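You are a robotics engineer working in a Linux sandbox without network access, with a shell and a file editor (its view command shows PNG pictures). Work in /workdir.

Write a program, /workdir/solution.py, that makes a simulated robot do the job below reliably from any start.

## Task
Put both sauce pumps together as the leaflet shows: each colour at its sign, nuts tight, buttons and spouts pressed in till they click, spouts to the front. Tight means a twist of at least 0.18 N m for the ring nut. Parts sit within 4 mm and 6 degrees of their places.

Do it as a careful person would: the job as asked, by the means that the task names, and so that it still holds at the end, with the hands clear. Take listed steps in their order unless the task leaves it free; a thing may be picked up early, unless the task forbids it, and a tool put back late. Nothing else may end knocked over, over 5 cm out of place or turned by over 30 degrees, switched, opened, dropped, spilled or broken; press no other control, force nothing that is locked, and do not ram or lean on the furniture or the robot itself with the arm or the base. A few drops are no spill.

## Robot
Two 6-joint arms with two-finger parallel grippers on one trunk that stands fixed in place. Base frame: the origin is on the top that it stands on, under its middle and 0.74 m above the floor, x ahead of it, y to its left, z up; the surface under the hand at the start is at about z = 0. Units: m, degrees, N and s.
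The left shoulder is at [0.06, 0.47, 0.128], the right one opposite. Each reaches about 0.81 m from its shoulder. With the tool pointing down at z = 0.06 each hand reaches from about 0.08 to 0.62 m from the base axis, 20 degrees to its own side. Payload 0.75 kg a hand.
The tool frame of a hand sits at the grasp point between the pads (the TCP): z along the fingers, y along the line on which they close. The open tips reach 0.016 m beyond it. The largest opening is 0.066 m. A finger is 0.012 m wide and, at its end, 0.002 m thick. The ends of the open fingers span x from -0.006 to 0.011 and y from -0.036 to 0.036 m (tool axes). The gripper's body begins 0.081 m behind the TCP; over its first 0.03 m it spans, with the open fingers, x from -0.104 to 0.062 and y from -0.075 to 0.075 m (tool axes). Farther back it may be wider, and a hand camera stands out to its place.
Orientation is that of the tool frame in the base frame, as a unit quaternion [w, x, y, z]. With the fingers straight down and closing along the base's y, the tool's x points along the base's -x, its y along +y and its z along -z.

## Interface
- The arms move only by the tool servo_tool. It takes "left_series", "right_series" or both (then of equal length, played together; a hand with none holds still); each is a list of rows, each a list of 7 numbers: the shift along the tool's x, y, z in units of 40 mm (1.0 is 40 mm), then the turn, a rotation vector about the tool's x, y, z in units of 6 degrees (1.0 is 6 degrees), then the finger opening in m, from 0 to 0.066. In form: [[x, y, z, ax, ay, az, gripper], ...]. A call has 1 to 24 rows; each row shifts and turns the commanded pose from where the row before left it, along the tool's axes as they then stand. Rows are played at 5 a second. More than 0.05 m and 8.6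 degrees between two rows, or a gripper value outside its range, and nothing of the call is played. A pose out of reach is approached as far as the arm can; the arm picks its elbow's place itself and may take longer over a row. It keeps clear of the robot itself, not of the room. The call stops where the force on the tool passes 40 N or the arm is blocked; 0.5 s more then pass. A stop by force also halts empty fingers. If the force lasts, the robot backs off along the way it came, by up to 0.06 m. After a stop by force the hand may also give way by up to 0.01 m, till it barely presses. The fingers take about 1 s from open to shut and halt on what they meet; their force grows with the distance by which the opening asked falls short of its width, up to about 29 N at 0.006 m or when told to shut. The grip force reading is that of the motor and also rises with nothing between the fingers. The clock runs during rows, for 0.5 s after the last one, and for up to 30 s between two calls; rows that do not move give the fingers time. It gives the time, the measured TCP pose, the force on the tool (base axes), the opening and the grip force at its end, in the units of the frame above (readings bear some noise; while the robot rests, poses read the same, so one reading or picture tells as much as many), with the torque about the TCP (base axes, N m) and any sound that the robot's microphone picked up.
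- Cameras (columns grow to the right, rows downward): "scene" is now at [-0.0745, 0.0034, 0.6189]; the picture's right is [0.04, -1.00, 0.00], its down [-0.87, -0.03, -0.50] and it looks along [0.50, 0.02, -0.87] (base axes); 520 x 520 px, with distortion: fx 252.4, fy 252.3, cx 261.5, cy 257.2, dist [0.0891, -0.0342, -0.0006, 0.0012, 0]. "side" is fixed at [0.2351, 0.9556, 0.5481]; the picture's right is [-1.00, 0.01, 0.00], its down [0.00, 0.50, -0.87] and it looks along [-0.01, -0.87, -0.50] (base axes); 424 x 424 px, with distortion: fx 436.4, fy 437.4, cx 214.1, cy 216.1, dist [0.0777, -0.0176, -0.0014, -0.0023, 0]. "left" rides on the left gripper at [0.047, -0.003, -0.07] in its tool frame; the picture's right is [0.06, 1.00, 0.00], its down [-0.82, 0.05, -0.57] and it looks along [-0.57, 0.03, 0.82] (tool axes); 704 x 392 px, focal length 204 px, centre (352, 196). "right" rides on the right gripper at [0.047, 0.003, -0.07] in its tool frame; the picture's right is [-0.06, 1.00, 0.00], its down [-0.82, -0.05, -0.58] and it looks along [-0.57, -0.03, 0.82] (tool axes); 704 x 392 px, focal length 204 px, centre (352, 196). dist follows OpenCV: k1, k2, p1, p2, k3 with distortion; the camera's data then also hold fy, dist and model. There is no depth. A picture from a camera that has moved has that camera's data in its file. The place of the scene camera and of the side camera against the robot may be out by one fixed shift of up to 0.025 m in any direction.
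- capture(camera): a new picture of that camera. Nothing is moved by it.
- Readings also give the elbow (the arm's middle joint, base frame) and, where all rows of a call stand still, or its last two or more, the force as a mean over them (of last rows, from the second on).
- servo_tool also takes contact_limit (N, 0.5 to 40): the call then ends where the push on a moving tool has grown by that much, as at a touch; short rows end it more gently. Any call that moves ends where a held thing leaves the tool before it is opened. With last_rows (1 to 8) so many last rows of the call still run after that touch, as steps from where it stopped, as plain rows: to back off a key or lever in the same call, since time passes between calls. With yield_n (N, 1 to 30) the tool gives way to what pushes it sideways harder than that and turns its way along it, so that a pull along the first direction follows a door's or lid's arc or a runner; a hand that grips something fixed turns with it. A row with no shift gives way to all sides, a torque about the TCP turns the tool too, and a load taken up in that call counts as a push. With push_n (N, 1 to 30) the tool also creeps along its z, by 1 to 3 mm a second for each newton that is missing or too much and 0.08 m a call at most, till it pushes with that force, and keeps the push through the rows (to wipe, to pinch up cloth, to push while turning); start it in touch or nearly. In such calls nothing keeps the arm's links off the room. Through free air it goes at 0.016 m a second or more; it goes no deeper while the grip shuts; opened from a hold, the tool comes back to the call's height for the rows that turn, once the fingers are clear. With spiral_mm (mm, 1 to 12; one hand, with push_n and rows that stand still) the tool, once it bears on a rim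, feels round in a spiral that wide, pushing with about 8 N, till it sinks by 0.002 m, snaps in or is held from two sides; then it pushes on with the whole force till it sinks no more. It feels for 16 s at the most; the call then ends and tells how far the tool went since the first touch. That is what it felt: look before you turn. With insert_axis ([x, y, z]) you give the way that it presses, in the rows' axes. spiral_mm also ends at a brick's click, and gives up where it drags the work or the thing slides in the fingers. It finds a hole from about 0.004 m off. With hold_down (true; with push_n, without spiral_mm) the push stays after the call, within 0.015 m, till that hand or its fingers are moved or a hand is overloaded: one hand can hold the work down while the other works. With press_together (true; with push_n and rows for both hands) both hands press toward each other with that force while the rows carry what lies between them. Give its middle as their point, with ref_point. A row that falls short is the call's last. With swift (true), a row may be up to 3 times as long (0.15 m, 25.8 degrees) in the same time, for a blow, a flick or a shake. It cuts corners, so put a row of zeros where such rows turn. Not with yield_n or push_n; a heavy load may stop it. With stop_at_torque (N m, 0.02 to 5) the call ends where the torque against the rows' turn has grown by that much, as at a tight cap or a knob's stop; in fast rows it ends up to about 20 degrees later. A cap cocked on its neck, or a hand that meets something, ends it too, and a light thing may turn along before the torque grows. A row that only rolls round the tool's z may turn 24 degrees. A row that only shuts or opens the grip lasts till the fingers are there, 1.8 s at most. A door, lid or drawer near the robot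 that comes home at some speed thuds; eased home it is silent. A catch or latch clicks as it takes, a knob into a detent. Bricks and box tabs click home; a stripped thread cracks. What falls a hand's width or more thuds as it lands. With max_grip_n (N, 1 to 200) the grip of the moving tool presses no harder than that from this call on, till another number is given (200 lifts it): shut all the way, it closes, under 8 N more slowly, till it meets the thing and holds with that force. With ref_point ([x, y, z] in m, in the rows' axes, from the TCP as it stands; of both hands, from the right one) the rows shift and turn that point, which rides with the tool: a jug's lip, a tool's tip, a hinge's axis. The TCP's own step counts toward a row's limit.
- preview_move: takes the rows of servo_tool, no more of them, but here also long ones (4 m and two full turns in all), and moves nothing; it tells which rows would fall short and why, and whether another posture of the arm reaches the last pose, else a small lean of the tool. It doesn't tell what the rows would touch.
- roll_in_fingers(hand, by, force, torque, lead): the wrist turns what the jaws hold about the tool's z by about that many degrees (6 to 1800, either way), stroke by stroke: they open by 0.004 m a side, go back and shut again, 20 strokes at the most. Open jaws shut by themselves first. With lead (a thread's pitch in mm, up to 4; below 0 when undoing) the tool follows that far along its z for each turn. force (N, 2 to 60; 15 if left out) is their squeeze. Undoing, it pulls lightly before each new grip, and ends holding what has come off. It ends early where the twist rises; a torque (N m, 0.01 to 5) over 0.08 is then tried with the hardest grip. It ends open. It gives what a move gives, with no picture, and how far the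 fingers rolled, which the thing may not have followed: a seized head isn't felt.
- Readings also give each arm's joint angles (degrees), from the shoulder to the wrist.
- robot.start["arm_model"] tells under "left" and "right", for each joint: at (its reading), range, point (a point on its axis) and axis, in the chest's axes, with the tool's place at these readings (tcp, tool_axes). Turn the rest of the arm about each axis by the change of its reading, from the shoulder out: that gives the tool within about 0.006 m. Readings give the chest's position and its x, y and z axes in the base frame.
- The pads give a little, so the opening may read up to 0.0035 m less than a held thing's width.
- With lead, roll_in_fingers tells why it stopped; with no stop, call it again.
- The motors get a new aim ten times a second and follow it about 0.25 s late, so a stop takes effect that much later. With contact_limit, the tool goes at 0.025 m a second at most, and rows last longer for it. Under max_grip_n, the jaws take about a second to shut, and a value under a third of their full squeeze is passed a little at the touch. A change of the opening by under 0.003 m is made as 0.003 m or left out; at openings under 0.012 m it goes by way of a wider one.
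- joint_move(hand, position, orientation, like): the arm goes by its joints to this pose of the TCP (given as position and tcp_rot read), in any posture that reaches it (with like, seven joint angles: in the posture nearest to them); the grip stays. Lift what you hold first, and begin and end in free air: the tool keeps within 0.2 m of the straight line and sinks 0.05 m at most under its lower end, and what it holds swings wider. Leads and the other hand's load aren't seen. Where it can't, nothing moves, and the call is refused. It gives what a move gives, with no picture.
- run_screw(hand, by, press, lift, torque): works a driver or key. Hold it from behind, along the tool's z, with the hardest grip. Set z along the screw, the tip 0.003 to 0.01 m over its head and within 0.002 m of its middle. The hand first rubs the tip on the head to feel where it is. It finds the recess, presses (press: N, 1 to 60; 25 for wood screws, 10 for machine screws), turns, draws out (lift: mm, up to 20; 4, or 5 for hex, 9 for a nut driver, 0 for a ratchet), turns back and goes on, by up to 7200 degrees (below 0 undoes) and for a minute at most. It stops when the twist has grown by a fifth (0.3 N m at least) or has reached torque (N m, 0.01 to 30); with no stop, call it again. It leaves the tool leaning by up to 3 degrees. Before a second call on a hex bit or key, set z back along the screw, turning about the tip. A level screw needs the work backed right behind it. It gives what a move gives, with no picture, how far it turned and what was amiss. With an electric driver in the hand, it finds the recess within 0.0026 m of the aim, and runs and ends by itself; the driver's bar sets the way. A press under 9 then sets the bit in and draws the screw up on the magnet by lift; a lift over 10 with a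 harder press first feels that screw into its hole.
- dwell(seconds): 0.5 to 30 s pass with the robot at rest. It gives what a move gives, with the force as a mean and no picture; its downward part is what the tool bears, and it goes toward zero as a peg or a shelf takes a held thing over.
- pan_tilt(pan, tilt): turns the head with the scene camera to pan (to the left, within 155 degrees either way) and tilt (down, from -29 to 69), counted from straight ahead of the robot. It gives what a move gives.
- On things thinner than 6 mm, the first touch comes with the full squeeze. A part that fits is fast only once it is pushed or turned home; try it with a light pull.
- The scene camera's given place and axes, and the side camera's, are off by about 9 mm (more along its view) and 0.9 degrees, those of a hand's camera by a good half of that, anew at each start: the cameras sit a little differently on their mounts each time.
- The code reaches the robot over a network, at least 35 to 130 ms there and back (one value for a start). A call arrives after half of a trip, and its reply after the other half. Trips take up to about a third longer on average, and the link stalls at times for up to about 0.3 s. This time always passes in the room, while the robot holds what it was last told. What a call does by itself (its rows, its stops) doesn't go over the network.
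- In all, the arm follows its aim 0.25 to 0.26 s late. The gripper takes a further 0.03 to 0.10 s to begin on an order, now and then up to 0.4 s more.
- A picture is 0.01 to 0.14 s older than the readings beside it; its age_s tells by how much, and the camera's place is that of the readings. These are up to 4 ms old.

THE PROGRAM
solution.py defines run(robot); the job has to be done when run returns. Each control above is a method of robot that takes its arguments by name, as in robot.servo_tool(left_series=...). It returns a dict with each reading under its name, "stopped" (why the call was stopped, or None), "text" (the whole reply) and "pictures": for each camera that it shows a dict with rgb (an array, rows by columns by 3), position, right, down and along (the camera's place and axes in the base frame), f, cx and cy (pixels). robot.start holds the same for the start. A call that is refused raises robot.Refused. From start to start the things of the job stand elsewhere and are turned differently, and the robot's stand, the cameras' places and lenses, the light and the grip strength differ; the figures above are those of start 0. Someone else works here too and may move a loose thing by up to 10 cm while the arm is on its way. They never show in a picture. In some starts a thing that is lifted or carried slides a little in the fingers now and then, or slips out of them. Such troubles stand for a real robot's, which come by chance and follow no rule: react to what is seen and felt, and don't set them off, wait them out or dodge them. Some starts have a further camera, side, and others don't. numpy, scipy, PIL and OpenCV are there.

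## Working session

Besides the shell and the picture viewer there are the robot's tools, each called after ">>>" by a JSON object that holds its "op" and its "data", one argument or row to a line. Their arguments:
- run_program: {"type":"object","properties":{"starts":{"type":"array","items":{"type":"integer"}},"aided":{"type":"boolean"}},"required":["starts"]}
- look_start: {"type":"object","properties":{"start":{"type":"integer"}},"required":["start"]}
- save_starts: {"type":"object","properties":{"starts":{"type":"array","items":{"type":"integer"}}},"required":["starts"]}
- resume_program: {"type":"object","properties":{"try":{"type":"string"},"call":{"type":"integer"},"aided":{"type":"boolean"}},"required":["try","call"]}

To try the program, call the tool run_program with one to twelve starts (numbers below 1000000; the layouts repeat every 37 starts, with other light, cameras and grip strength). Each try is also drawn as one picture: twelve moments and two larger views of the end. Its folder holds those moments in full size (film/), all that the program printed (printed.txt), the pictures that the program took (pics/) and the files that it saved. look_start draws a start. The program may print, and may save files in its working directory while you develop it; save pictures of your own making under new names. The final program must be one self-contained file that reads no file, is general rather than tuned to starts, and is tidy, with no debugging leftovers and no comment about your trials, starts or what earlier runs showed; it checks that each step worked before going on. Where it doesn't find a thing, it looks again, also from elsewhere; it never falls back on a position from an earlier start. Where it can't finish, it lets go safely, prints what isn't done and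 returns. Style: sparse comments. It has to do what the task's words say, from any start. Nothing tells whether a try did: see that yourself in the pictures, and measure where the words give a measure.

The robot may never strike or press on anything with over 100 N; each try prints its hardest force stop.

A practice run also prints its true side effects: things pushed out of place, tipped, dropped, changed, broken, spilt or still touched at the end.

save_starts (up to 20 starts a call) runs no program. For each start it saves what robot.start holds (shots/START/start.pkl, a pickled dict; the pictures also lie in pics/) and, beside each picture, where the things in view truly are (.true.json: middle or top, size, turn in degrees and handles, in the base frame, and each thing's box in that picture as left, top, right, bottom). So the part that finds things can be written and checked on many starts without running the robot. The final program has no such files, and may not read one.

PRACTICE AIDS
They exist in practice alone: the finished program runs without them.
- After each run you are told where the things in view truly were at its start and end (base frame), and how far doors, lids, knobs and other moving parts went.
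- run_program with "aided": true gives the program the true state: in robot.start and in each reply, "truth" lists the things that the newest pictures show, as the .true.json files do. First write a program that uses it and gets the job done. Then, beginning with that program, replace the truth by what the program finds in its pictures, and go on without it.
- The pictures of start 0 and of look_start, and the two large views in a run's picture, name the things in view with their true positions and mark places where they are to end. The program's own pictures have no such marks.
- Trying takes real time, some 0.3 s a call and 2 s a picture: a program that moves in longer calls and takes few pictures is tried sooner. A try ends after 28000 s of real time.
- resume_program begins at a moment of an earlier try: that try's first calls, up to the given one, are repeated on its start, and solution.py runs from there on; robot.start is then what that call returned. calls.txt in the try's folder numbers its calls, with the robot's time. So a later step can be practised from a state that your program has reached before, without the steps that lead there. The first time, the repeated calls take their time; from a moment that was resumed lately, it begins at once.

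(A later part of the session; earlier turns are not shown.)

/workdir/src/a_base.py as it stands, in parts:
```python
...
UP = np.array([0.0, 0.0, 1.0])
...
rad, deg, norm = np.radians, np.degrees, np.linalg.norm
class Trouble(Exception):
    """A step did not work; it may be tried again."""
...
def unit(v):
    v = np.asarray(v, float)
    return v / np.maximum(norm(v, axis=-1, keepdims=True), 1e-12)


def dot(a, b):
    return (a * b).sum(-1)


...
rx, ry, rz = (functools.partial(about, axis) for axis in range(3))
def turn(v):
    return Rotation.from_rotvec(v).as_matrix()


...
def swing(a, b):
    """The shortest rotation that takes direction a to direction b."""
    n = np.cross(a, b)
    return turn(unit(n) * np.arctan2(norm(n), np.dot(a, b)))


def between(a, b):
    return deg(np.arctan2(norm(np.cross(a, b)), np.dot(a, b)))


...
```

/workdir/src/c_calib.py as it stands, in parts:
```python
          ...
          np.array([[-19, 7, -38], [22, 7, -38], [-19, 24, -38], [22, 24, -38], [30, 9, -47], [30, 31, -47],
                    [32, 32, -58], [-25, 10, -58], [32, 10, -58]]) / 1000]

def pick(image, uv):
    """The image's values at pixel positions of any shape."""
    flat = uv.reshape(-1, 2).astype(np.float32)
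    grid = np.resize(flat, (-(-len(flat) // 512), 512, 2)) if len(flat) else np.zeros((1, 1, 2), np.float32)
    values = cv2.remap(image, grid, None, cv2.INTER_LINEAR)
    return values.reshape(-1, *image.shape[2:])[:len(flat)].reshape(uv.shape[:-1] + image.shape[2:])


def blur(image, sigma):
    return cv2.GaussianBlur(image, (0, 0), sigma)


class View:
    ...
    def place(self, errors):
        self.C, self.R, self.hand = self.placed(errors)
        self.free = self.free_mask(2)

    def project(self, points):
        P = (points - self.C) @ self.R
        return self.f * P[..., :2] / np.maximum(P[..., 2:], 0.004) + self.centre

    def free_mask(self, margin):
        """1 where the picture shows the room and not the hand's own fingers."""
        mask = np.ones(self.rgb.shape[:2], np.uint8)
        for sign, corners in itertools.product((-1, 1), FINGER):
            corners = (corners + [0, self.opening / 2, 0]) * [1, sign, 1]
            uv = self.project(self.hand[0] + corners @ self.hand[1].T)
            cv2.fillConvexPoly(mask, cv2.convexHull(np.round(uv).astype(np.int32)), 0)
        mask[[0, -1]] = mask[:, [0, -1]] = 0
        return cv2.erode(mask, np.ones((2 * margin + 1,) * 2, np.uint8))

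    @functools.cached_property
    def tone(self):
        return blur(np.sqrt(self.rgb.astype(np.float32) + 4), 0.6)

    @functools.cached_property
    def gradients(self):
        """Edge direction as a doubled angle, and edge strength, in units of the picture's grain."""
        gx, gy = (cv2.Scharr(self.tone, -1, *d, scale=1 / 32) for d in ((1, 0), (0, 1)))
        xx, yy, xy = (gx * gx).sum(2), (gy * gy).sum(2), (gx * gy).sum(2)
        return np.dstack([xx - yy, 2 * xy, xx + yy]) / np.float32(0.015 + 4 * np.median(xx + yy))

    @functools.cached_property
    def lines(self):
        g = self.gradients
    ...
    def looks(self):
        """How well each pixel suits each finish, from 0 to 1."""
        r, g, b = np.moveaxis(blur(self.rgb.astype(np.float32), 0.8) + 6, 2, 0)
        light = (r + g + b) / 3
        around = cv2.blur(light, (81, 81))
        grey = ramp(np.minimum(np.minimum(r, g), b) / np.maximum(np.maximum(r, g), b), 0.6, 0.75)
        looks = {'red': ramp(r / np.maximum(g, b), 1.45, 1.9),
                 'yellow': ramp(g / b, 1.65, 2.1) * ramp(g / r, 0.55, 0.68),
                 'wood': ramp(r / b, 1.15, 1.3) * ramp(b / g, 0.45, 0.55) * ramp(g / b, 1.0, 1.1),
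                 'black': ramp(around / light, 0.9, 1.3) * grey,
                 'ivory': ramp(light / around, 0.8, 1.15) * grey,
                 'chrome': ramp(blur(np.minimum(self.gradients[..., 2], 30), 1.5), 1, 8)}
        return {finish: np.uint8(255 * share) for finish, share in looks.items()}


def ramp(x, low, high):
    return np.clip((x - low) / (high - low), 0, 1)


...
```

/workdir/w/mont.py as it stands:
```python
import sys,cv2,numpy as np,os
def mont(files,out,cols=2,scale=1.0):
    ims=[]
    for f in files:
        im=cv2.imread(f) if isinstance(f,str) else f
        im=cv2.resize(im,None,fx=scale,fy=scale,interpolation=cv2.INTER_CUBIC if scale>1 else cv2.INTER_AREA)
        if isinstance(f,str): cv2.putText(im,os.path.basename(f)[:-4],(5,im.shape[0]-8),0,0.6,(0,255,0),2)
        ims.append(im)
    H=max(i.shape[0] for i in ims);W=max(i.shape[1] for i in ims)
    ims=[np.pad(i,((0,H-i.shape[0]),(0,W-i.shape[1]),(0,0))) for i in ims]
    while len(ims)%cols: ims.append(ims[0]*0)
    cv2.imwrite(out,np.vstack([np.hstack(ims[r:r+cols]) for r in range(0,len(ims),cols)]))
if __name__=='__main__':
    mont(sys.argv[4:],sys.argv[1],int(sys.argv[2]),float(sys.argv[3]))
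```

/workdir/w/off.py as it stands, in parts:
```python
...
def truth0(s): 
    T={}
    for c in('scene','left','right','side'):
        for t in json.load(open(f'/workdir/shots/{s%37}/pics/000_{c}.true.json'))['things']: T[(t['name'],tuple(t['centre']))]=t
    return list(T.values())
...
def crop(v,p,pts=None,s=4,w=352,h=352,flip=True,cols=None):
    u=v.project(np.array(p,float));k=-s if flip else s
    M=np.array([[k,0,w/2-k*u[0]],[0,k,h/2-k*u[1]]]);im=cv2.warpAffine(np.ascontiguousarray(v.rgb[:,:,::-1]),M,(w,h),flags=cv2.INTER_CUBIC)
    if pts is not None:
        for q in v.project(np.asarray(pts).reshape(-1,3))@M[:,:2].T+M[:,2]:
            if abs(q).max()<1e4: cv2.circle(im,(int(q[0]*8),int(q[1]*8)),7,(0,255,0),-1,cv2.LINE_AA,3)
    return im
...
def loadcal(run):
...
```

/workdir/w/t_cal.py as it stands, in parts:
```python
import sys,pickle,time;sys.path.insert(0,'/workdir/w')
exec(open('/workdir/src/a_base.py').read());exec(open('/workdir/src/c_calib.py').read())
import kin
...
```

View /workdir/w/a.png

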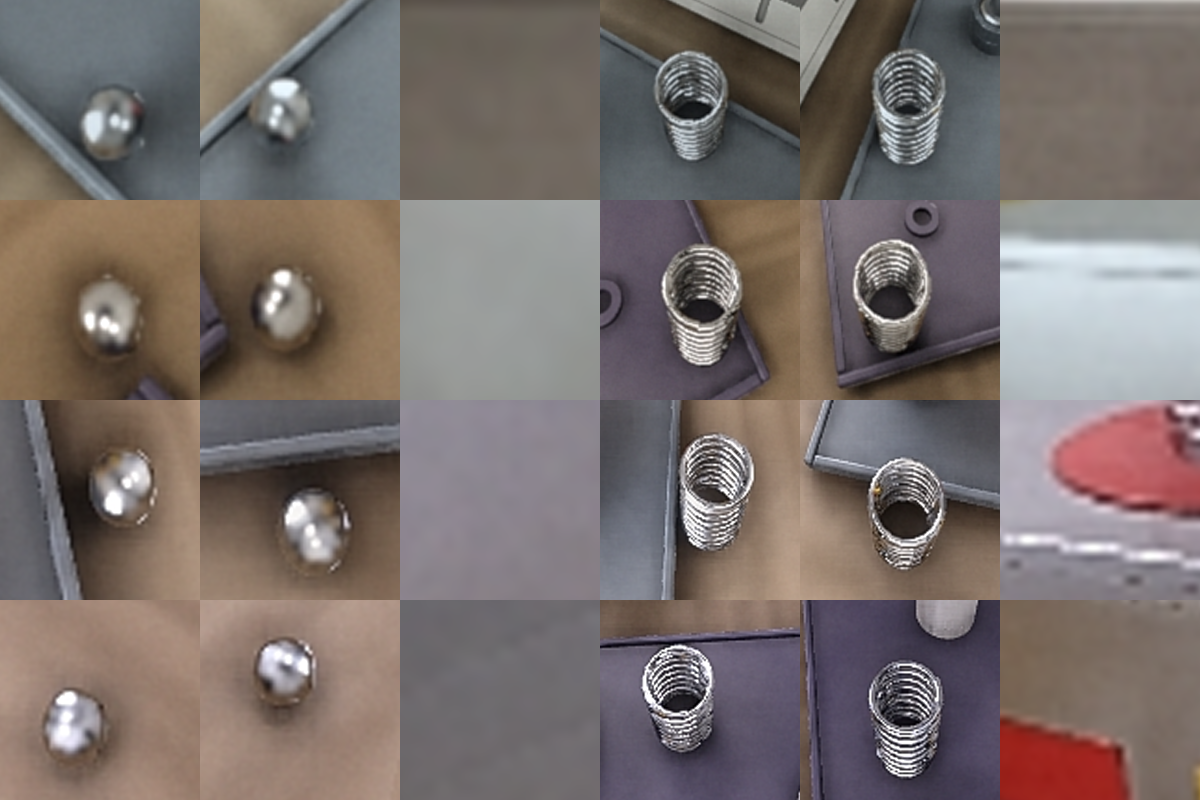

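```bash
cd /workdir && cat > src/e_parts.py <<'EOF'
# ---------------------------------------------------------------- shapes (given in mm)

def circle(n):
    a = (np.arange(n) + 0.5) * 2 * np.pi / n
    return np.c_[np.cos(a), np.sin(a), 0 * a]


def spaced(a, b, step):
    n = max(int(norm(np.subtract(b, a)) / step), 1)
    return a + np.subtract(b, a) * (np.arange(n)[:, None] + 0.5) / n


class Solid:
    """A body of revolution; its profile runs from the bottom's middle outward, up, and into the bore."""
    round = True

    def __init__(self, profile):
        self.r, self.z = np.array(profile, float).T / 1000
        self.top = len(self.z) - 1 - self.z[::-1].argmax()
        self.normals = unit(np.c_[np.diff(self.z), -np.diff(self.r)])
        self.radius, self.height = self.r.max(), self.z.max()
        self.outside = slice(0, self.z.argmax() + 1)
        self.cloud = np.vstack([circle(12) * r + z * UP for r, z in zip(self.r, self.z) if r])

    def hides(self, points, eye):
        r, z = self.r[self.outside] - 0.0004, self.z[self.outside]
        ray = eye - points
        t = (z - points[:, 2:]) / (ray[:, 2:] + 1e-12)
        through = norm(points[:, None, :2] + t[..., None] * ray[:, None, :2], axis=2) < r
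        nearest = points + ray * np.clip(-dot(points[:, :2], ray[:, :2]) / (dot(ray[:, :2], ray[:, :2]) + 1e-12), 0, 1)[:, None]
        inside = norm(nearest[:, :2], axis=1) < np.interp(nearest[:, 2], z, r, 0, 0)
        return (through & (t > 0.001) & (t < 1)).any(1) | (inside & (norm(nearest - points, axis=1) > 1e-4))

    def edges(self, eye):
        """Points and directions of the creases and outlines that show from eye."""
        found, far, bearing = [], norm(eye[:2]), np.arctan2(eye[1], eye[0])
        for k in range(1, len(self.r) - 1):
            r, z, (a, b) = self.r[k], self.z[k], self.normals[k - 1:k + 1]
            out = circle(int(8 + r * 1300))
            facing = np.c_[out @ eye - r, np.full(len(out), eye[2] - z)] @ np.c_[a, b] > 0
            out = out[facing.any(1) if a[0] * b[1] > a[1] * b[0] else facing.all(1)]
            found.append((out * r + z * UP, np.cross(UP, out), k < self.outside.stop))
            if k + 1 < self.outside.stop and b[0] > 0.5 and self.z[k + 1] - z > 0.003:
                cos = (r - b[1] * (eye[2] - z) / b[0]) / (far + 1e-9)
                for angle in bearing + np.array([-1, 1]) * np.arccos(cos) if abs(cos) < 1 else ():
                    out = np.array([np.cos(angle), np.sin(angle), 0])
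                    ends = out * r + z * UP, out * self.r[k + 1] + self.z[k + 1] * UP
                    line = spaced(*ends, 0.003)
                    found.append((line, 0 * line + unit(ends[1] - ends[0]), True))
        points, along = (np.vstack([f[i] for f in found]) for i in (0, 1))
        shown = ~(np.concatenate([np.full(len(f[0]), f[2]) for f in found]) & self.hides(points, eye))
        return points[shown], along[shown]


class Tube:
    round = False

    def __init__(self, line, radius):
        line = np.array([(u, 0, z) for u, z in line]) / 1000
        self.cloud = np.vstack([spaced(a, b, 0.003) for a, b in zip(line, line[1:])])
        self.along = unit(ndimage.gaussian_filter1d(np.gradient(self.cloud, axis=0), 0.8, 0, mode='nearest'))
        self.radius, self.height = radius / 1000, (line[:, 2].max() + radius / 1000)

    def hides(self, points, eye):
        ray, to = unit(eye - points)[:, None], self.cloud - points[:, None]
        return ((norm(np.cross(to, ray), axis=2) < 0.85 * self.radius) & (dot(to, ray) > self.radius)).any(1)

    def edges(self, eye):
        aside = np.cross(self.along, unit(eye - self.cloud))
        keep = np.tile(norm(aside, axis=1) > 0.3, 2)
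        points = np.vstack([self.cloud + sign * self.radius * unit(aside) for sign in (-1, 1)])
        keep &= ~self.hides(points, eye)
        return points[keep], np.tile(self.along, (2, 1))[keep]


class Stand:
    """Origin on the top plate's middle; x runs from the red sign to the yellow one, the front is at -y."""
    round = False
    HALF, HEIGHT = np.array([0.127, 0.072]), 0.1257
    NECKS = {'red': np.array([-0.06, 0.015, 0]), 'yellow': np.array([0.06, 0.015, 0])}
    TO_SOCKET = np.array([0, -0.057, 0])
    NECK = Solid([(0, 0), (20.5, 0), (20.5, 15.3), (18, 15.3), (16.2, 13.3), (16.2, 0)])
    SOCKET = Solid([(0, 0), (11, 0), (11, 13.3), (7.5, 13.3), (5.5, 11.3), (5.5, 0)])

    def hides(self, points, eye):
        low, high = np.r_[-self.HALF, -self.HEIGHT], np.r_[self.HALF, -0.001]
        a, b = ((corner - points) / (eye - points + 1e-12) for corner in (low, high))
        return np.maximum(np.minimum(a, b).max(1), 0) < np.minimum(np.maximum(a, b).min(1), 1)

    def edges(self, eye):
        found = []
        for neck in self.NECKS.values():
            out = circle(60)
            out = out[~self.NECK.hides(out * 0.04, eye - neck)]
            found.append((neck + out * 0.04, np.cross(UP, out)))
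            for solid, at in ((self.NECK, neck), (self.SOCKET, neck + self.TO_SOCKET)):
                points, along = solid.edges(eye - at)
                found.append((at + points[points[:, 2] > 0.011], along[points[:, 2] > 0.011]))
        return tuple(np.vstack([f[i] for f in found]) for i in (0, 1))


class Kind:
    """A sort of part: its shape, its finish, points inside it that show the finish, and whether it may lie."""

    def __init__(self, name, shape, finish, marrow, may_lie=False):
        self.name, self.shape, self.finish, self.may_lie = name, shape, finish, may_lie
        self.marrow = np.array(marrow, float) / 1000
        self.core = self.marrow[0]

    def stances(self, lying):
        """Ways to rest: the part's axes, and the height of its core over the floor."""
        if not lying:
            return [(rz(a), self.core[2]) for a in rad([0] if self.shape.round else np.arange(0, 360, 8))]
        tip = np.pi / 2 + (rad(8.8) if 'plunger' in self.name else 0)
        lift = -((self.shape.cloud - self.core) @ ry(tip).T)[:, 2].min()
        return [(rz(a) @ ry(tip), lift) for a in rad(np.arange(0, 360, 12))]


def axial(*heights):
    return [(0, 0, z) for z in heights]


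PLUNGER = Solid([(0, 0), (13, 0), (13, 12), (5, 12), (5, 64), (0, 64)])
BUTTON = Solid([(0, 0), (12, 0), (12, 12), (19, 12), (19, 24), (15, 28), (0, 28)])
KINDS = {kind.name: kind for kind in [
    Kind('barrel', Solid([(0, 0), (14, 0), (16, 2), (16, 80), (19, 80), (19, 92), (13.8, 92), (13.4, 80)]),
         'ivory', axial(45, 15, 30, 60), True),
    Kind('ball', Solid([(0, 0), (4, 1), (7, 4), (8, 8), (7, 12), (4, 15), (0, 16)]), 'shine', axial(8)),
    Kind('spring', Solid([(0, 0), (13, 0), (13, 50), (10.6, 50), (10.6, 0)]), 'chrome', axial(25, 10, 40), True),
    Kind('nut', Solid([(0, 0), (26, 0), (26, 28), (5.2, 28), (5.2, 0)]), 'black',
         [(0, 0, 14), (15, 0, 14), (-15, 0, 14), (0, 15, 14), (0, -15, 14)]),
    Kind('spout', Tube([(0, 24), (0, 50), (4, 60), (13, 67), (58, 68), (68, 62), (75, 43)], 5), 'chrome',
         [(35, 0, 67.5), (0, 0, 45), (13, 0, 67), (58, 0, 68), (72, 0, 52)]),
    *(Kind(f'{colour} plunger', PLUNGER, colour, axial(6, 25, 40, 55), True) for colour in Stand.NECKS),
    *(Kind(f'{colour} button', BUTTON, colour, [(0, 0, 20), (11, 0, 20), (-11, 0, 20), (0, 11, 20), (0, -11, 20)])
      for colour in Stand.NECKS)]}


class Thing:
    """A shape at a place."""

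    def __init__(self, shape, p, R, kind=None):
        self.shape, self.p, self.R, self.kind = shape, np.array(p, float), R, kind
        self.score = 0.0

    def at(self, local):
        return self.p + np.asarray(local) @ self.R.T

    def hides(self, points, eye):
        return self.shape.hides((points - self.p) @ self.R, (eye - self.p) @ self.R)

    def edges(self, view, blockers):
        """Edge points in the room, and their directions in the picture."""
        points, along = self.shape.edges((view.C - self.p) @ self.R)
        points = self.at(points)
        shown = view.shows(points, blockers)
        points, along = points[shown], along[shown] @ self.R.T
        return points, unit(view.project(points + 1e-4 * along) - view.project(points))


# ---------------------------------------------------------------- finding things

def doubled(direction):
    """The doubled angle of the normal to an edge that runs this way."""
    x, y = direction[..., 0], direction[..., 1]
    return np.stack([y * y - x * x, -2 * x * y], -1)


def watching(views, point, blockers, most=9):
    views = [v for v in views if norm(v.C - point) < 0.6 and v.shows(point[None], blockers)[0]]
    return sorted(views, key=lambda v: norm(v.C - point))[:most]


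def edge_score(thing, views, blockers, shifts=np.zeros((1, 3))):
    """How well the thing's edges match the pictures at each of these shifts, from 0 to 1."""
    total, count = np.zeros(len(shifts)), 40
    for v in views:
        points, along = thing.edges(v, blockers)
        total += dot(pick(v.lines, v.project(points + shifts[:, None])), doubled(along)).sum(1)
        count += len(points)
    return total / count


def gleam_score(middles, views):
    """How much a ball at each of these places would outshine all its surroundings."""
    scores = []
    for v in views:
        ray = unit(middles[0] - v.C)
        ring = circle(10) @ swing(UP, ray).T
        inner, outer = (pick(v.whiteness, v.project(middles[:, None] + 0.0015 * UP + r * ring)) for r in (0.003, 0.0095))
        scores.append(np.clip((inner.mean(1) - np.sort(outer, 1)[:, -4:].mean(1)) / 3, -1, 1))
    return np.sum(scores, 0) / (len(views) + 1)


def finish_score(thing, views, blockers):
    points = thing.at(thing.kind.marrow)
    values = np.concatenate([pick(v.looks[thing.kind.finish], v.project(points))[v.shows(points, blockers)] for v in views])
    return values.sum() / 255 / (len(values) + 1)


def fit(thing, views, blockers, spread, capture=(0.002, 0.001, 0.0005, 0.0005), frame=np.eye(3), pivot=None):
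    """Moves the thing onto the edges in the pictures. spread: how far it may shift and turn about the frame's axes."""
    p0, R0, x = thing.p, thing.R, np.zeros(6)
    pivot = thing.at(thing.kind.core if thing.kind else np.zeros(3)) if pivot is None else pivot
    for reach in capture:
        J, miss, weight = [np.zeros((0, 6))], [[]], [[]]
        for v in views:
            points, along = thing.edges(v, blockers)
            if len(points) < 4:
                continue
            normal = along[:, ::-1] * [-1, 1]
            sigma = max(reach * v.f / norm(pivot - v.C), 0.8)
            steps = np.arange(-np.ceil(2.5 * sigma), np.ceil(2.5 * sigma) + 0.1, 0.5)
            uv = v.project(points)[:, None] + steps[:, None] * normal[:, None]
            strength = np.sqrt(np.maximum(dot(pick(v.gradients, uv)[..., :2], doubled(along)[:, None]), 0))
            left, middle, right = strength[:, :-2], strength[:, 1:-1], strength[:, 2:]
            appeal = (middle > left) * (middle >= right) * pick(v.free, uv[:, 1:-1]) * middle / (middle + 3)
            appeal = appeal * np.exp(-0.5 * (steps[1:-1] / sigma) ** 2)
            best = np.arange(len(points)), appeal.argmax(1)
            a, b, c = left[best], middle[best], right[best]
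            offset = steps[1:-1][best[1]] + 0.25 * (c - a) / np.maximum(2 * b - a - c, 1e-6)
            P = (points - v.C) @ v.R
            by_point = v.f / P[:, 2:] * np.c_[normal, -dot(normal, P[:, :2]) / P[:, 2]] @ v.R.T
            J.append(np.c_[by_point @ frame, np.cross(points - pivot - frame @ x[:3], by_point) @ frame] / sigma)
            miss.append(np.clip(offset, -9 * sigma, 9 * sigma) / sigma)
            weight.append((appeal[best] > 0) * (b / (b + 1.5)) ** 2)
        J, miss, weight, step = np.vstack(J), np.concatenate(miss), np.concatenate(weight), np.zeros(6)
        prior = 1 / np.asarray(spread) ** 2
        for scale in (1.5, 1.0, 0.6, 0.6):
            w = weight / (1 + ((miss - J @ step) / scale) ** 2) ** 2
            step = np.linalg.solve(J.T @ (w[:, None] * J) + np.diag(prior), J.T @ (w * miss) - prior * x)
        x = x + step
        D = turn(frame @ x[3:])
        thing.p, thing.R = pivot + frame @ x[:3] + D @ (p0 - pivot), D @ R0


def grid(xs, ys, zs):
    return np.stack(np.meshgrid(xs, ys, zs, indexing='ij'), -1)


def finish_map(views, finish, points, blockers):
    """How much of a finish the pictures agree on at these points, and how many of them show each point."""
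    flat = points.reshape(-1, 3)
    total, count = np.zeros((2, len(flat)))
    for v in views:
        near = np.flatnonzero(norm(flat - v.C, axis=1) < 0.55)
        near = near[v.shows(flat[near], blockers)]
        total[near] += pick(v.looks[finish], v.project(flat[near])) / 255
        count[near] += 1
    return (total / (count + 0.7)).reshape(points.shape[:-1]), count.reshape(points.shape[:-1])


def find_stand(views):
    points = grid(np.arange(0.03, 0.55, 0.004), np.arange(-0.4, 0.4, 0.004), [Stand.HEIGHT])[:, :, 0]
    radius = np.hypot(*np.mgrid[-13:14, -13:14]) * 0.004
    ring, beyond = (radius > 0.026) & (radius < 0.038), (radius > 0.043) & (radius < 0.052) | (radius < 0.014)
    best = {}
    for colour in Stand.NECKS:
        match = cv2.filter2D(finish_map(views, colour, points, [])[0], -1, ring / ring.sum() - beyond / beyond.sum())
        peaks = match == ndimage.maximum_filter(match, 9)
        best[colour] = sorted(zip(match[peaks], map(tuple, points[peaks])), reverse=True)[:5]
    pairs = [(min(a, b), np.array(red), np.array(yellow)) for a, red in best['red'] for b, yellow in best['yellow']
             if abs(norm(np.subtract(red, yellow)) - 0.12) < 0.012]
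    score, red, yellow = max(pairs, key=lambda pair: pair[0], default=(0, 0, 0))
    if score < 0.25:
        raise Trouble('the stand is not in sight')
    R = rz(np.arctan2(*(yellow - red)[1::-1]))
    stand = Thing(Stand(), red - R @ Stand.NECKS['red'], R)
    fit(stand, [v for v in views if v.C[2] > 0.2], [], [0.005] * 3 + [0.005, 0.005, 0.05], (0.003, 0.002, 0.001, 0.0005, 0.0005))
    return stand


FLOORS = (0.0, 0.008)
LOOSE = np.r_[0.004, 0.004, 0.003, rad([1.5, 1.5, 8])]


def settle(kind, seed, views, blockers, floor, lying):
    """The best way for a part to rest with its core near the seed."""
    span = np.arange(-0.009, 0.01, 0.002 if kind.name == 'ball' else 0.003)
    shifts = grid(span, span, FLOORS).reshape(-1, 3)
    tried = []
    for R, height in kind.stances(lying):
        thing = Thing(kind.shape, np.r_[seed[:2], floor + height] - R @ kind.core, R, kind)
        scores = gleam_score(thing.at(kind.core) + shifts, views) if kind.name == 'ball' else edge_score(thing, views[:5], blockers, shifts)
        thing.p, thing.score = thing.p + shifts[scores.argmax()], scores.max()
        tried.append(thing)
    return max(tried, key=lambda thing: thing.score * (0.1 + finish_score(thing, views, blockers)))


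def refine(thing, views, blockers):
    kind = thing.kind
    if kind.name == 'ball':
        shifts = grid(*[np.arange(-0.002, 0.0021, 0.0005)] * 2, [-0.001, 0, 0.001]).reshape(-1, 3)
        scores = gleam_score(thing.at(kind.core) + shifts, views)
        thing.p, thing.score = thing.p + shifts[scores > scores.max() - 0.03].mean(0), scores.max()
    else:
        fit(thing, views, blockers, LOOSE)
        thing.score = edge_score(thing, views, blockers)[0]
        thing.marks = thing.score, finish_score(thing, views, blockers), len(views)
        thing.score *= np.sqrt(finish_score(thing, views, blockers))


def search(kind, views, blockers, area, floor=0.0, lying=False, tries=6):
    """Likely places of a part within area (x from, to, y from, to), the best first."""
    height = floor + kind.stances(lying)[0][1]
    points = grid(np.arange(*area[:2], 0.004), np.arange(*area[2:], 0.004), height + np.array(FLOORS))
    share = finish_map(views, kind.finish, points, blockers)[0].max(2)
    size = {'ball': 0.5, 'nut': 4, 'barrel': 2.5}.get(kind.name, 1.5)
    share = blur(share, size) - 0.8 * blur(share, 2.5 * size + 2)
    peaks = (share == ndimage.maximum_filter(share, 5)) & (share > 0.02)
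    found = []
    for seed in points[:, :, 1][peaks][np.argsort(-share[peaks])[:tries]]:
        near = watching(views, seed, blockers)
        if near:
            found.append(settle(kind, seed, near, blockers, floor, lying))
            refine(found[-1], near, blockers)
    return sorted(found, key=lambda thing: -thing.score)


EOF
python3 - <<'EOF'
import re
p='/workdir/src/c_calib.py';s=open(p).read()
s=s.replace('''    def free_mask(self, margin):''','''    def shows(self, points, blockers):
        shown = (pick(self.free, self.project(points)) > 0) & ((points - self.C) @ self.R[:, 2] > 0.02)
        for thing in blockers:
            shown[shown] = ~thing.hides(points[shown], self.C)
        return shown

    def free_mask(self, margin):''')
s=s.replace('''    @functools.cached_property
    def gradients(self):''','''    @functools.cached_property
    def whiteness(self):
        return blur(self.tone.min(2), 0.6)

    @functools.cached_property
    def gradients(self):''')
s=s.replace("""1.5), 1, 8)}""","""1.5), 1, 8),
                 'shine': ramp(blur(self.whiteness, 1.5) - cv2.medianBlur(np.uint8(15 * self.whiteness), 21) / 15, 0.3, 2)}""")
s=s.replace("""            cv2.fillConvexPoly(mask, cv2.convexHull(np.round(uv).astype(np.int32)), 0)
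""","""            cv2.fillConvexPoly(mask, cv2.convexHull(np.round(uv).astype(np.int32)), 0)
""")
s=s.replace("""[32, 32, -58], [-25, 10, -58], [32, 10, -58]]) / 1000]""","""[32, 60, -58], [-25, 60, -58], [-25, 8, -58], [36, 8, -58]]) / 1000]""")
open(p,'w').write(s)
EOF
cat > w/t_find.py <<'EOF'
exec(open('/workdir/w/off.py').read())
NM={'barrel':'pump barrel','ball':'valve ball','spring':'pump spring','nut':'ring nut','spout':'spout','red plunger':'red plunger','yellow plunger':'yellow plunger','red button':'red pump button','yellow button':'yellow pump button'}
def mid(t):
    c=t.shape.cloud
    return t.at([0.035,0,0.0365] if t.kind.name=='spout' else [0,0,t.shape.height/2])
def test(run,kinds):
    D,V=loadcal(run);V=[v for v in V if not hasattr(v,'tag')];T=truth0(D['start'])
    t0=time.time();st=find_stand(V);ts=[t for t in T if t['name']=='sauce stand'][0]
    off=st.p-np.r_[ts['centre'][:2],.1257]
    print('==',run,'stand',off*1000,'yaw %.1f'%((deg(np.arctan2(st.R[1,0],st.R[0,0]))-ts['yaw']+90)%180-90),'tilt %.2f'%between(st.R[:,2],UP),'%.1fs'%(time.time()-t0))
    for k in kinds:
        K=KINDS[k];tt=[t for t in T if t['name']==NM[k]];t0=time.time()
        F=search(K,V,[st],(0.02,0.62,-0.66,0.66),st.p[2]-.1257)
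        if any(t['tilt']>45 for t in tt) and K.may_lie: F=sorted(F+search(K,V,[st],(0.02,0.62,-0.66,0.66),st.p[2]-.1257,True),key=lambda t:-t.score)
        o=[];seen=set();bad=0
        for f in F:
            d=[(mid(f)-t['centre']-off)*1000 for t in tt];i=int(np.argmin([norm(x) for x in d]));mk=' '.join('%.2f'%m for m in getattr(f,'marks',[0,0])[:2])
            if norm(d[i])<16:
                if i not in seen: o.append('%.2f[%s]'%(f.score,mk)+str(np.round(d[i]).astype(int))+'t%.0f'%between(f.R[:,2],UP))
                seen.add(i)
            elif bad<1: o.append('X%.2f[%s]'%(f.score,mk)+str(np.round(mid(f)*1000).astype(int)));bad+=1
        print('  ',k,'MISS' if len(seen)<len(tt) else '',' '.join(o),'%.1fs'%(time.time()-t0))
if __name__=='__main__':
    for r in sys.argv[1].split(','): test(('007' if r in('0','28') else '009')+'_start'+r,sys.argv[2].split(',') if len(sys.argv)>2 else KINDS)
EOF
export OMP_NUM_THREADS=1; python3 w/t_find.py 0,2,4
```

```text
== 007_start0 stand [-3.29  0.94 -0.01] yaw 0.3 tilt 0.32 1.6s
   barrel MISS 0.70[0.72 0.95][-1  0 -1]t0 X0.08[0.09 0.95][450 328  53] 0.5s
   ball  0.87[0.00 0.00][1 1 0]t0 X0.41[0.00 0.00][378 296   9] 0.40[0.00 0.00][1 3 0]t0 0.3s
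   spring  0.49[0.51 0.94][ 0 -1 -1]t2 0.40[0.41 0.96][ 1  1 -5]t1 X0.29[0.33 0.78][285 319  24] 0.4s
   nut  0.54[0.62 0.76][-1  1 -2]t0 0.28[0.32 0.76][ 0 -8 -5]t1 X0.17[0.18 0.87][ 95 430  16] 0.4s
   spout MISS 0.42[0.47 0.79][-15  -1  -1]t0 X0.12[0.15 0.59][490 355  37] 1.2s
   red plunger  0.58[0.59 0.97][0 1 1]t1 X0.14[0.15 0.86][229 322  30] 0.5s
   yellow plunger  0.55[0.58 0.89][-1  1 -1]t1 X0.13[0.14 0.81][ 240 -272   41] 0.5s
   red button  0.69[0.71 0.96][ 0  1 -1]t2 X0.32[0.36 0.80][ 303 -299   16] 0.5s
   yellow button  0.72[0.74 0.95][0 0 1]t2 X0.24[0.29 0.70][284 317  16] 0.5s
== 009_start2 stand [2.59 2.82 0.85] yaw 1.0 tilt 0.53 1.7s
   barrel MISS 0.70[0.76 0.84][2 2 0]t0 X0.09[0.10 0.83][106 461  46] 0.6s
   ball  0.86[0.00 0.00][4 3 0]t0 0.44[0.00 0.00][-4  6  1]t0 X0.13[0.00 0.00][385 115  17] 0.3s
   spring  0.57[0.58 0.94][ 5  0 -1]t1 X0.31[0.33 0.86][345 336  23] 0.16[0.17 0.93][ -5 -14   0]t90 1.7s
   nut  0.56[0.58 0.95][-5  0  0]t0 0.24[0.28 0.69][ 3 -7 -9]t0 X0.15[0.16 0.88][ 153 -429   14] 0.4s
   spout MISS X0.36[0.40 0.83][ 400 -379   45] 1.4s
   red plunger  0.59[0.60 0.97][4 3 1]t1 X0.09[0.09 0.93][294 194  32] 0.5s
   yellow plunger  0.53[0.58 0.84][-4  1  1]t1 X0.17[0.18 0.92][ 287 -315   31] 0.5s
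   red button  0.70[0.70 0.98][-3  0  0]t1 X0.30[0.33 0.83][ 427 -321   18] 0.5s
   yellow button  0.75[0.76 0.97][3 0 1]t1 X0.27[0.34 0.63][340 332  15] 0.5s
== 009_start4 stand [ 8.27 -1.11  0.43] yaw -0.1 tilt 0.58 1.7s
   barrel MISS 0.66[0.75 0.77][ 0  1 -1]t0 X0.12[0.12 0.92][553 231  46] 0.6s
   ball  0.64[0.00 0.00][0 1 0]t0 0.46[0.00 0.00][2 1 0]t0 X0.29[0.00 0.00][ 344 -198    8] 0.3s
   spring  0.51[0.55 0.86][ 1  1 -1]t2 0.40[0.45 0.78][-2  1 -1]t1 X0.16[0.25 0.40][ 284 -261   24] 0.5s
   nut MISS 0.61[0.67 0.81][-2  1  1]t1 X0.20[0.21 0.94][103 438  24] 0.4s
   spout MISS X0.33[0.37 0.79][371 222  45] 0.31[0.35 0.78][15  1 -1]t1 1.4s
   red plunger  0.61[0.62 0.97][ 1 -1 -2]t100 X0.14[0.16 0.80][302 308  41] 1.9s
   yellow plunger  0.57[0.61 0.87][-2  2  1]t1 X0.13[0.15 0.76][ 281 -262   42] 0.5s
   red button  0.64[0.71 0.81][-2  1  0]t0 X0.21[0.23 0.77][ 372 -424   12] 0.5s
   yellow button  0.68[0.77 0.79][0 0 0]t3 X0.26[0.30 0.79][428 308  16] 0.5s
```

```bash
cd /workdir && export OMP_NUM_THREADS=1 && python3 -c "
exec(open('w/off.py').read())
ims=[]
for run in ('007_start0','009_start2','009_start4','009_start14'):
    D,V=loadcal(run);V=[v for v in V if not hasattr(v,'tag')];st=find_stand(V)
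    T=[t for t in truth0(D['start']) if ('barrel' in t['name'] or 'nut' in t['name']) and t['centre'][1]<0]
    for t in T:
        c=np.array(t['centre'])
        W=watching(V,c,[st])
        print(run,t['name'],c,[ (int(pick(v.looks['ivory' if 'barrel' in t['name'] else 'black'],v.project(c))),*pick(v.rgb,v.project(c)).tolist()) for v in W])
        for v in W[:3]: ims.append(crop(v,c,s=1500*norm(v.C-c)/204,w=200,h=200))
mont(ims,'w/a.png',6,1)
"
```

```text
007_start0 pump barrel [ 0.43 -0.12  0.05] [(255, 174, 167, 156), (228, 149, 140, 125), (255, 152, 141, 126), (255, 157, 146, 129), (255, 157, 144, 128), (255, 206, 193, 178), (255, 150, 139, 123), (255, 194, 183, 168), (255, 160, 162, 154)]
007_start0 ring nut [ 0.23 -0.2   0.02] [(46, 71, 67, 65), (255, 45, 43, 41), (255, 4, 3, 3), (31, 108, 102, 100), (16, 97, 91, 88), (255, 34, 36, 36), (117, 86, 90, 88)]
009_start2 pump barrel [ 0.36 -0.2   0.05] [(0, 21, 17, 11), (255, 158, 144, 123), (255, 154, 139, 120), (255, 173, 156, 134), (255, 188, 173, 153), (255, 190, 175, 153), (255, 169, 154, 132), (255, 126, 112, 95), (255, 158, 144, 125)]
009_start2 ring nut [ 0.28 -0.23  0.02] [(131, 67, 62, 56), (181, 50, 45, 40), (151, 49, 44, 39), (108, 70, 65, 57), (179, 47, 43, 39), (108, 43, 38, 34), (21, 71, 66, 60), (77, 69, 62, 56)]
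009_start4 pump barrel [ 0.43 -0.22  0.05] [(255, 185, 219, 236), (0, 12, 16, 19), (210, 155, 182, 194), (255, 189, 222, 239), (255, 177, 207, 220), (255, 184, 216, 231), (255, 182, 214, 229), (255, 153, 178, 188), (255, 191, 225, 242)]
009_start4 ring nut [ 0.27 -0.18  0.02] [(74, 44, 54, 62), (46, 75, 91, 105), (33, 65, 79, 92), (177, 49, 60, 70), (196, 44, 55, 65), (0, 113, 134, 152), (0, 93, 112, 129), (0, 91, 109, 126)]
009_start14 pump barrel [ 0.4  -0.24  0.05] [(0, 23, 22, 20), (255, 197, 192, 179), (255, 206, 201, 188), (255, 216, 209, 198), (255, 194, 188, 177), (255, 160, 155, 143), (255, 204, 203, 192), (255, 235, 232, 222), (255, 187, 182, 171)]
009_start14 ring nut [ 0.28 -0.25  0.02] [(99, 101, 102, 102), (136, 76, 77, 75), (115, 68, 69, 68), (130, 105, 105, 106), (245, 67, 68, 71), (64, 120, 120, 120), (146, 53, 54, 53), (193, 56, 56, 54), (59, 102, 103, 104)]
```

View /workdir/w/a.png

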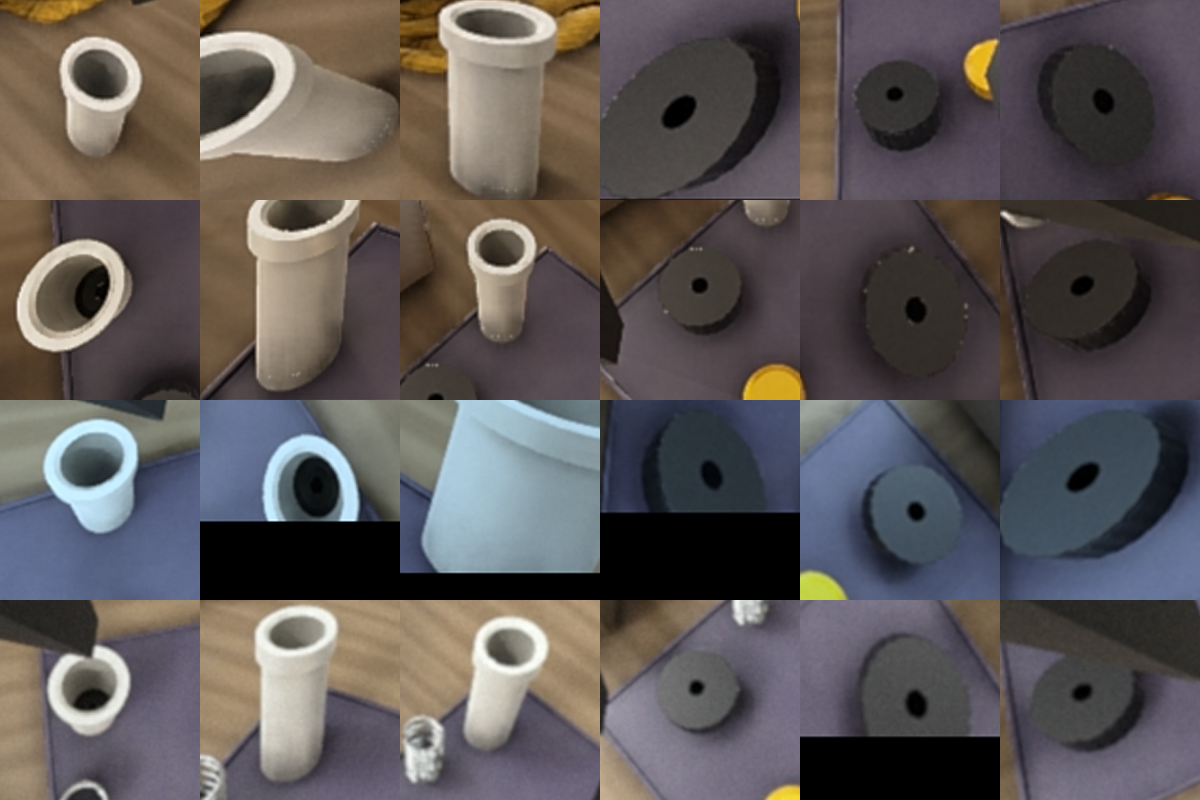

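```bash
cd /workdir && export OMP_NUM_THREADS=1 && python3 -c "
exec(open('w/off.py').read())
for run in sorted(glob.glob('runs/009*'))+['runs/007_start0','runs/007_start28']:
    D,V=loadcal(run);V=[v for v in V if not hasattr(v,'tag')]
    o=[]
    for sd in (1,-1):
        W=[v for v in V if v.side==sd]
        f=np.vstack([v.rgb[::4,::4][(v.free==0)[::4,::4]] for v in W]).astype(float)+3
        P=grid(np.arange(0.0,0.18,0.005),sd*np.arange(0.08,0.3,0.005),[0]).reshape(-1,3)
        w=np.vstack([pick(v.rgb,v.project(P))[v.shows(P,[])] for v in W]).astype(float)+3
        a=np.vstack([v.rgb[::4,::4][(v.free>0)[::4,::4]] for v in W]).astype(float)+3;a=a[a.max(1)<245]
        ch=lambda x:np.median(x[:,[0,2]]/x[:,1:2],0)
        o+=[ch(f),ch(w)/ch(f),ch(a)/ch(f)]
    print(run[-8:],*o)
D,V=loadcal('007_start0');V=[v for v in V if not hasattr(v,'tag')];st=find_stand(V)
P=grid(np.arange(0.62,0.02,-0.004),np.arange(0.66,-0.66,-0.004),[0.05])[:,:,0]
m,c=finish_map(V,'ivory',P,[st]);d=blur(m,2.5)-0.8*blur(m,8)
mont([np.uint8(np.dstack([m]*3)*255),np.uint8(np.dstack([np.clip(d*2,0,1)]*3)*255)],'w/a.png',2,2)
"
```

```text
_start14 [1.01 0.98] [1.11 0.87] [1.01 0.98] [1.02 0.94] [1.1  0.89] [1.06 0.97]
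_start15 [1.04 0.93] [1.13 0.84] [1.02 0.97] [1.03 0.93] [1.14 0.86] [1.06 0.99]
_start19 [1.05 0.92] [1.13 0.84] [1.02 0.98] [1.04 0.88] [1.13 0.86] [1.05 0.99]
9_start2 [1.12 0.88] [1.1  0.85] [0.99 0.99] [1.12 0.86] [1.1  0.88] [1.03 1.  ]
_start21 [1.09 0.9 ] [1.09 0.84] [0.99 1.  ] [1.11 0.88] [1.1  0.87] [1.04 1.  ]
_start26 [1.08 0.89] [1.08 0.85] [0.98 1.01] [1.14 0.86] [1.09 0.9 ] [1.05 0.96]
_start29 [1.07 0.93] [1.08 0.86] [0.99 1.01] [1.03 0.92] [1.1  0.91] [1.04 0.99]
_start31 [1.06 0.91] [1.11 0.86] [1.01 0.98] [1.02 0.91] [1.07 0.9 ] [1.08 0.89]
_start34 [1.13 0.89] [1.1  0.84] [0.99 0.98] [1.11 0.9 ] [1.12 0.85] [1.07 0.97]
9_start4 [1. 1.] [1.11 0.86] [1.01 0.98] [0.84 1.09] [1.13 0.88] [1.08 0.97]
9_start5 [1.07 1.  ] [1.09 0.85] [1.   0.97] [1.08 1.  ] [1.09 0.86] [1.05 0.96]
9_start8 [1.12 0.95] [1.09 0.87] [0.98 1.  ] [1.02 0.99] [1.1  0.88] [1.05 0.98]
7_start0 [0.97 1.  ] [1.15 0.83] [1.01 0.98] [1.06 0.93] [1.13 0.86] [1.05 0.99]
_start28 [1.03 1.03] [1.14 0.83] [1.01 0.94] [1.04 1.07] [1.14 0.84] [1.06 0.95]
```

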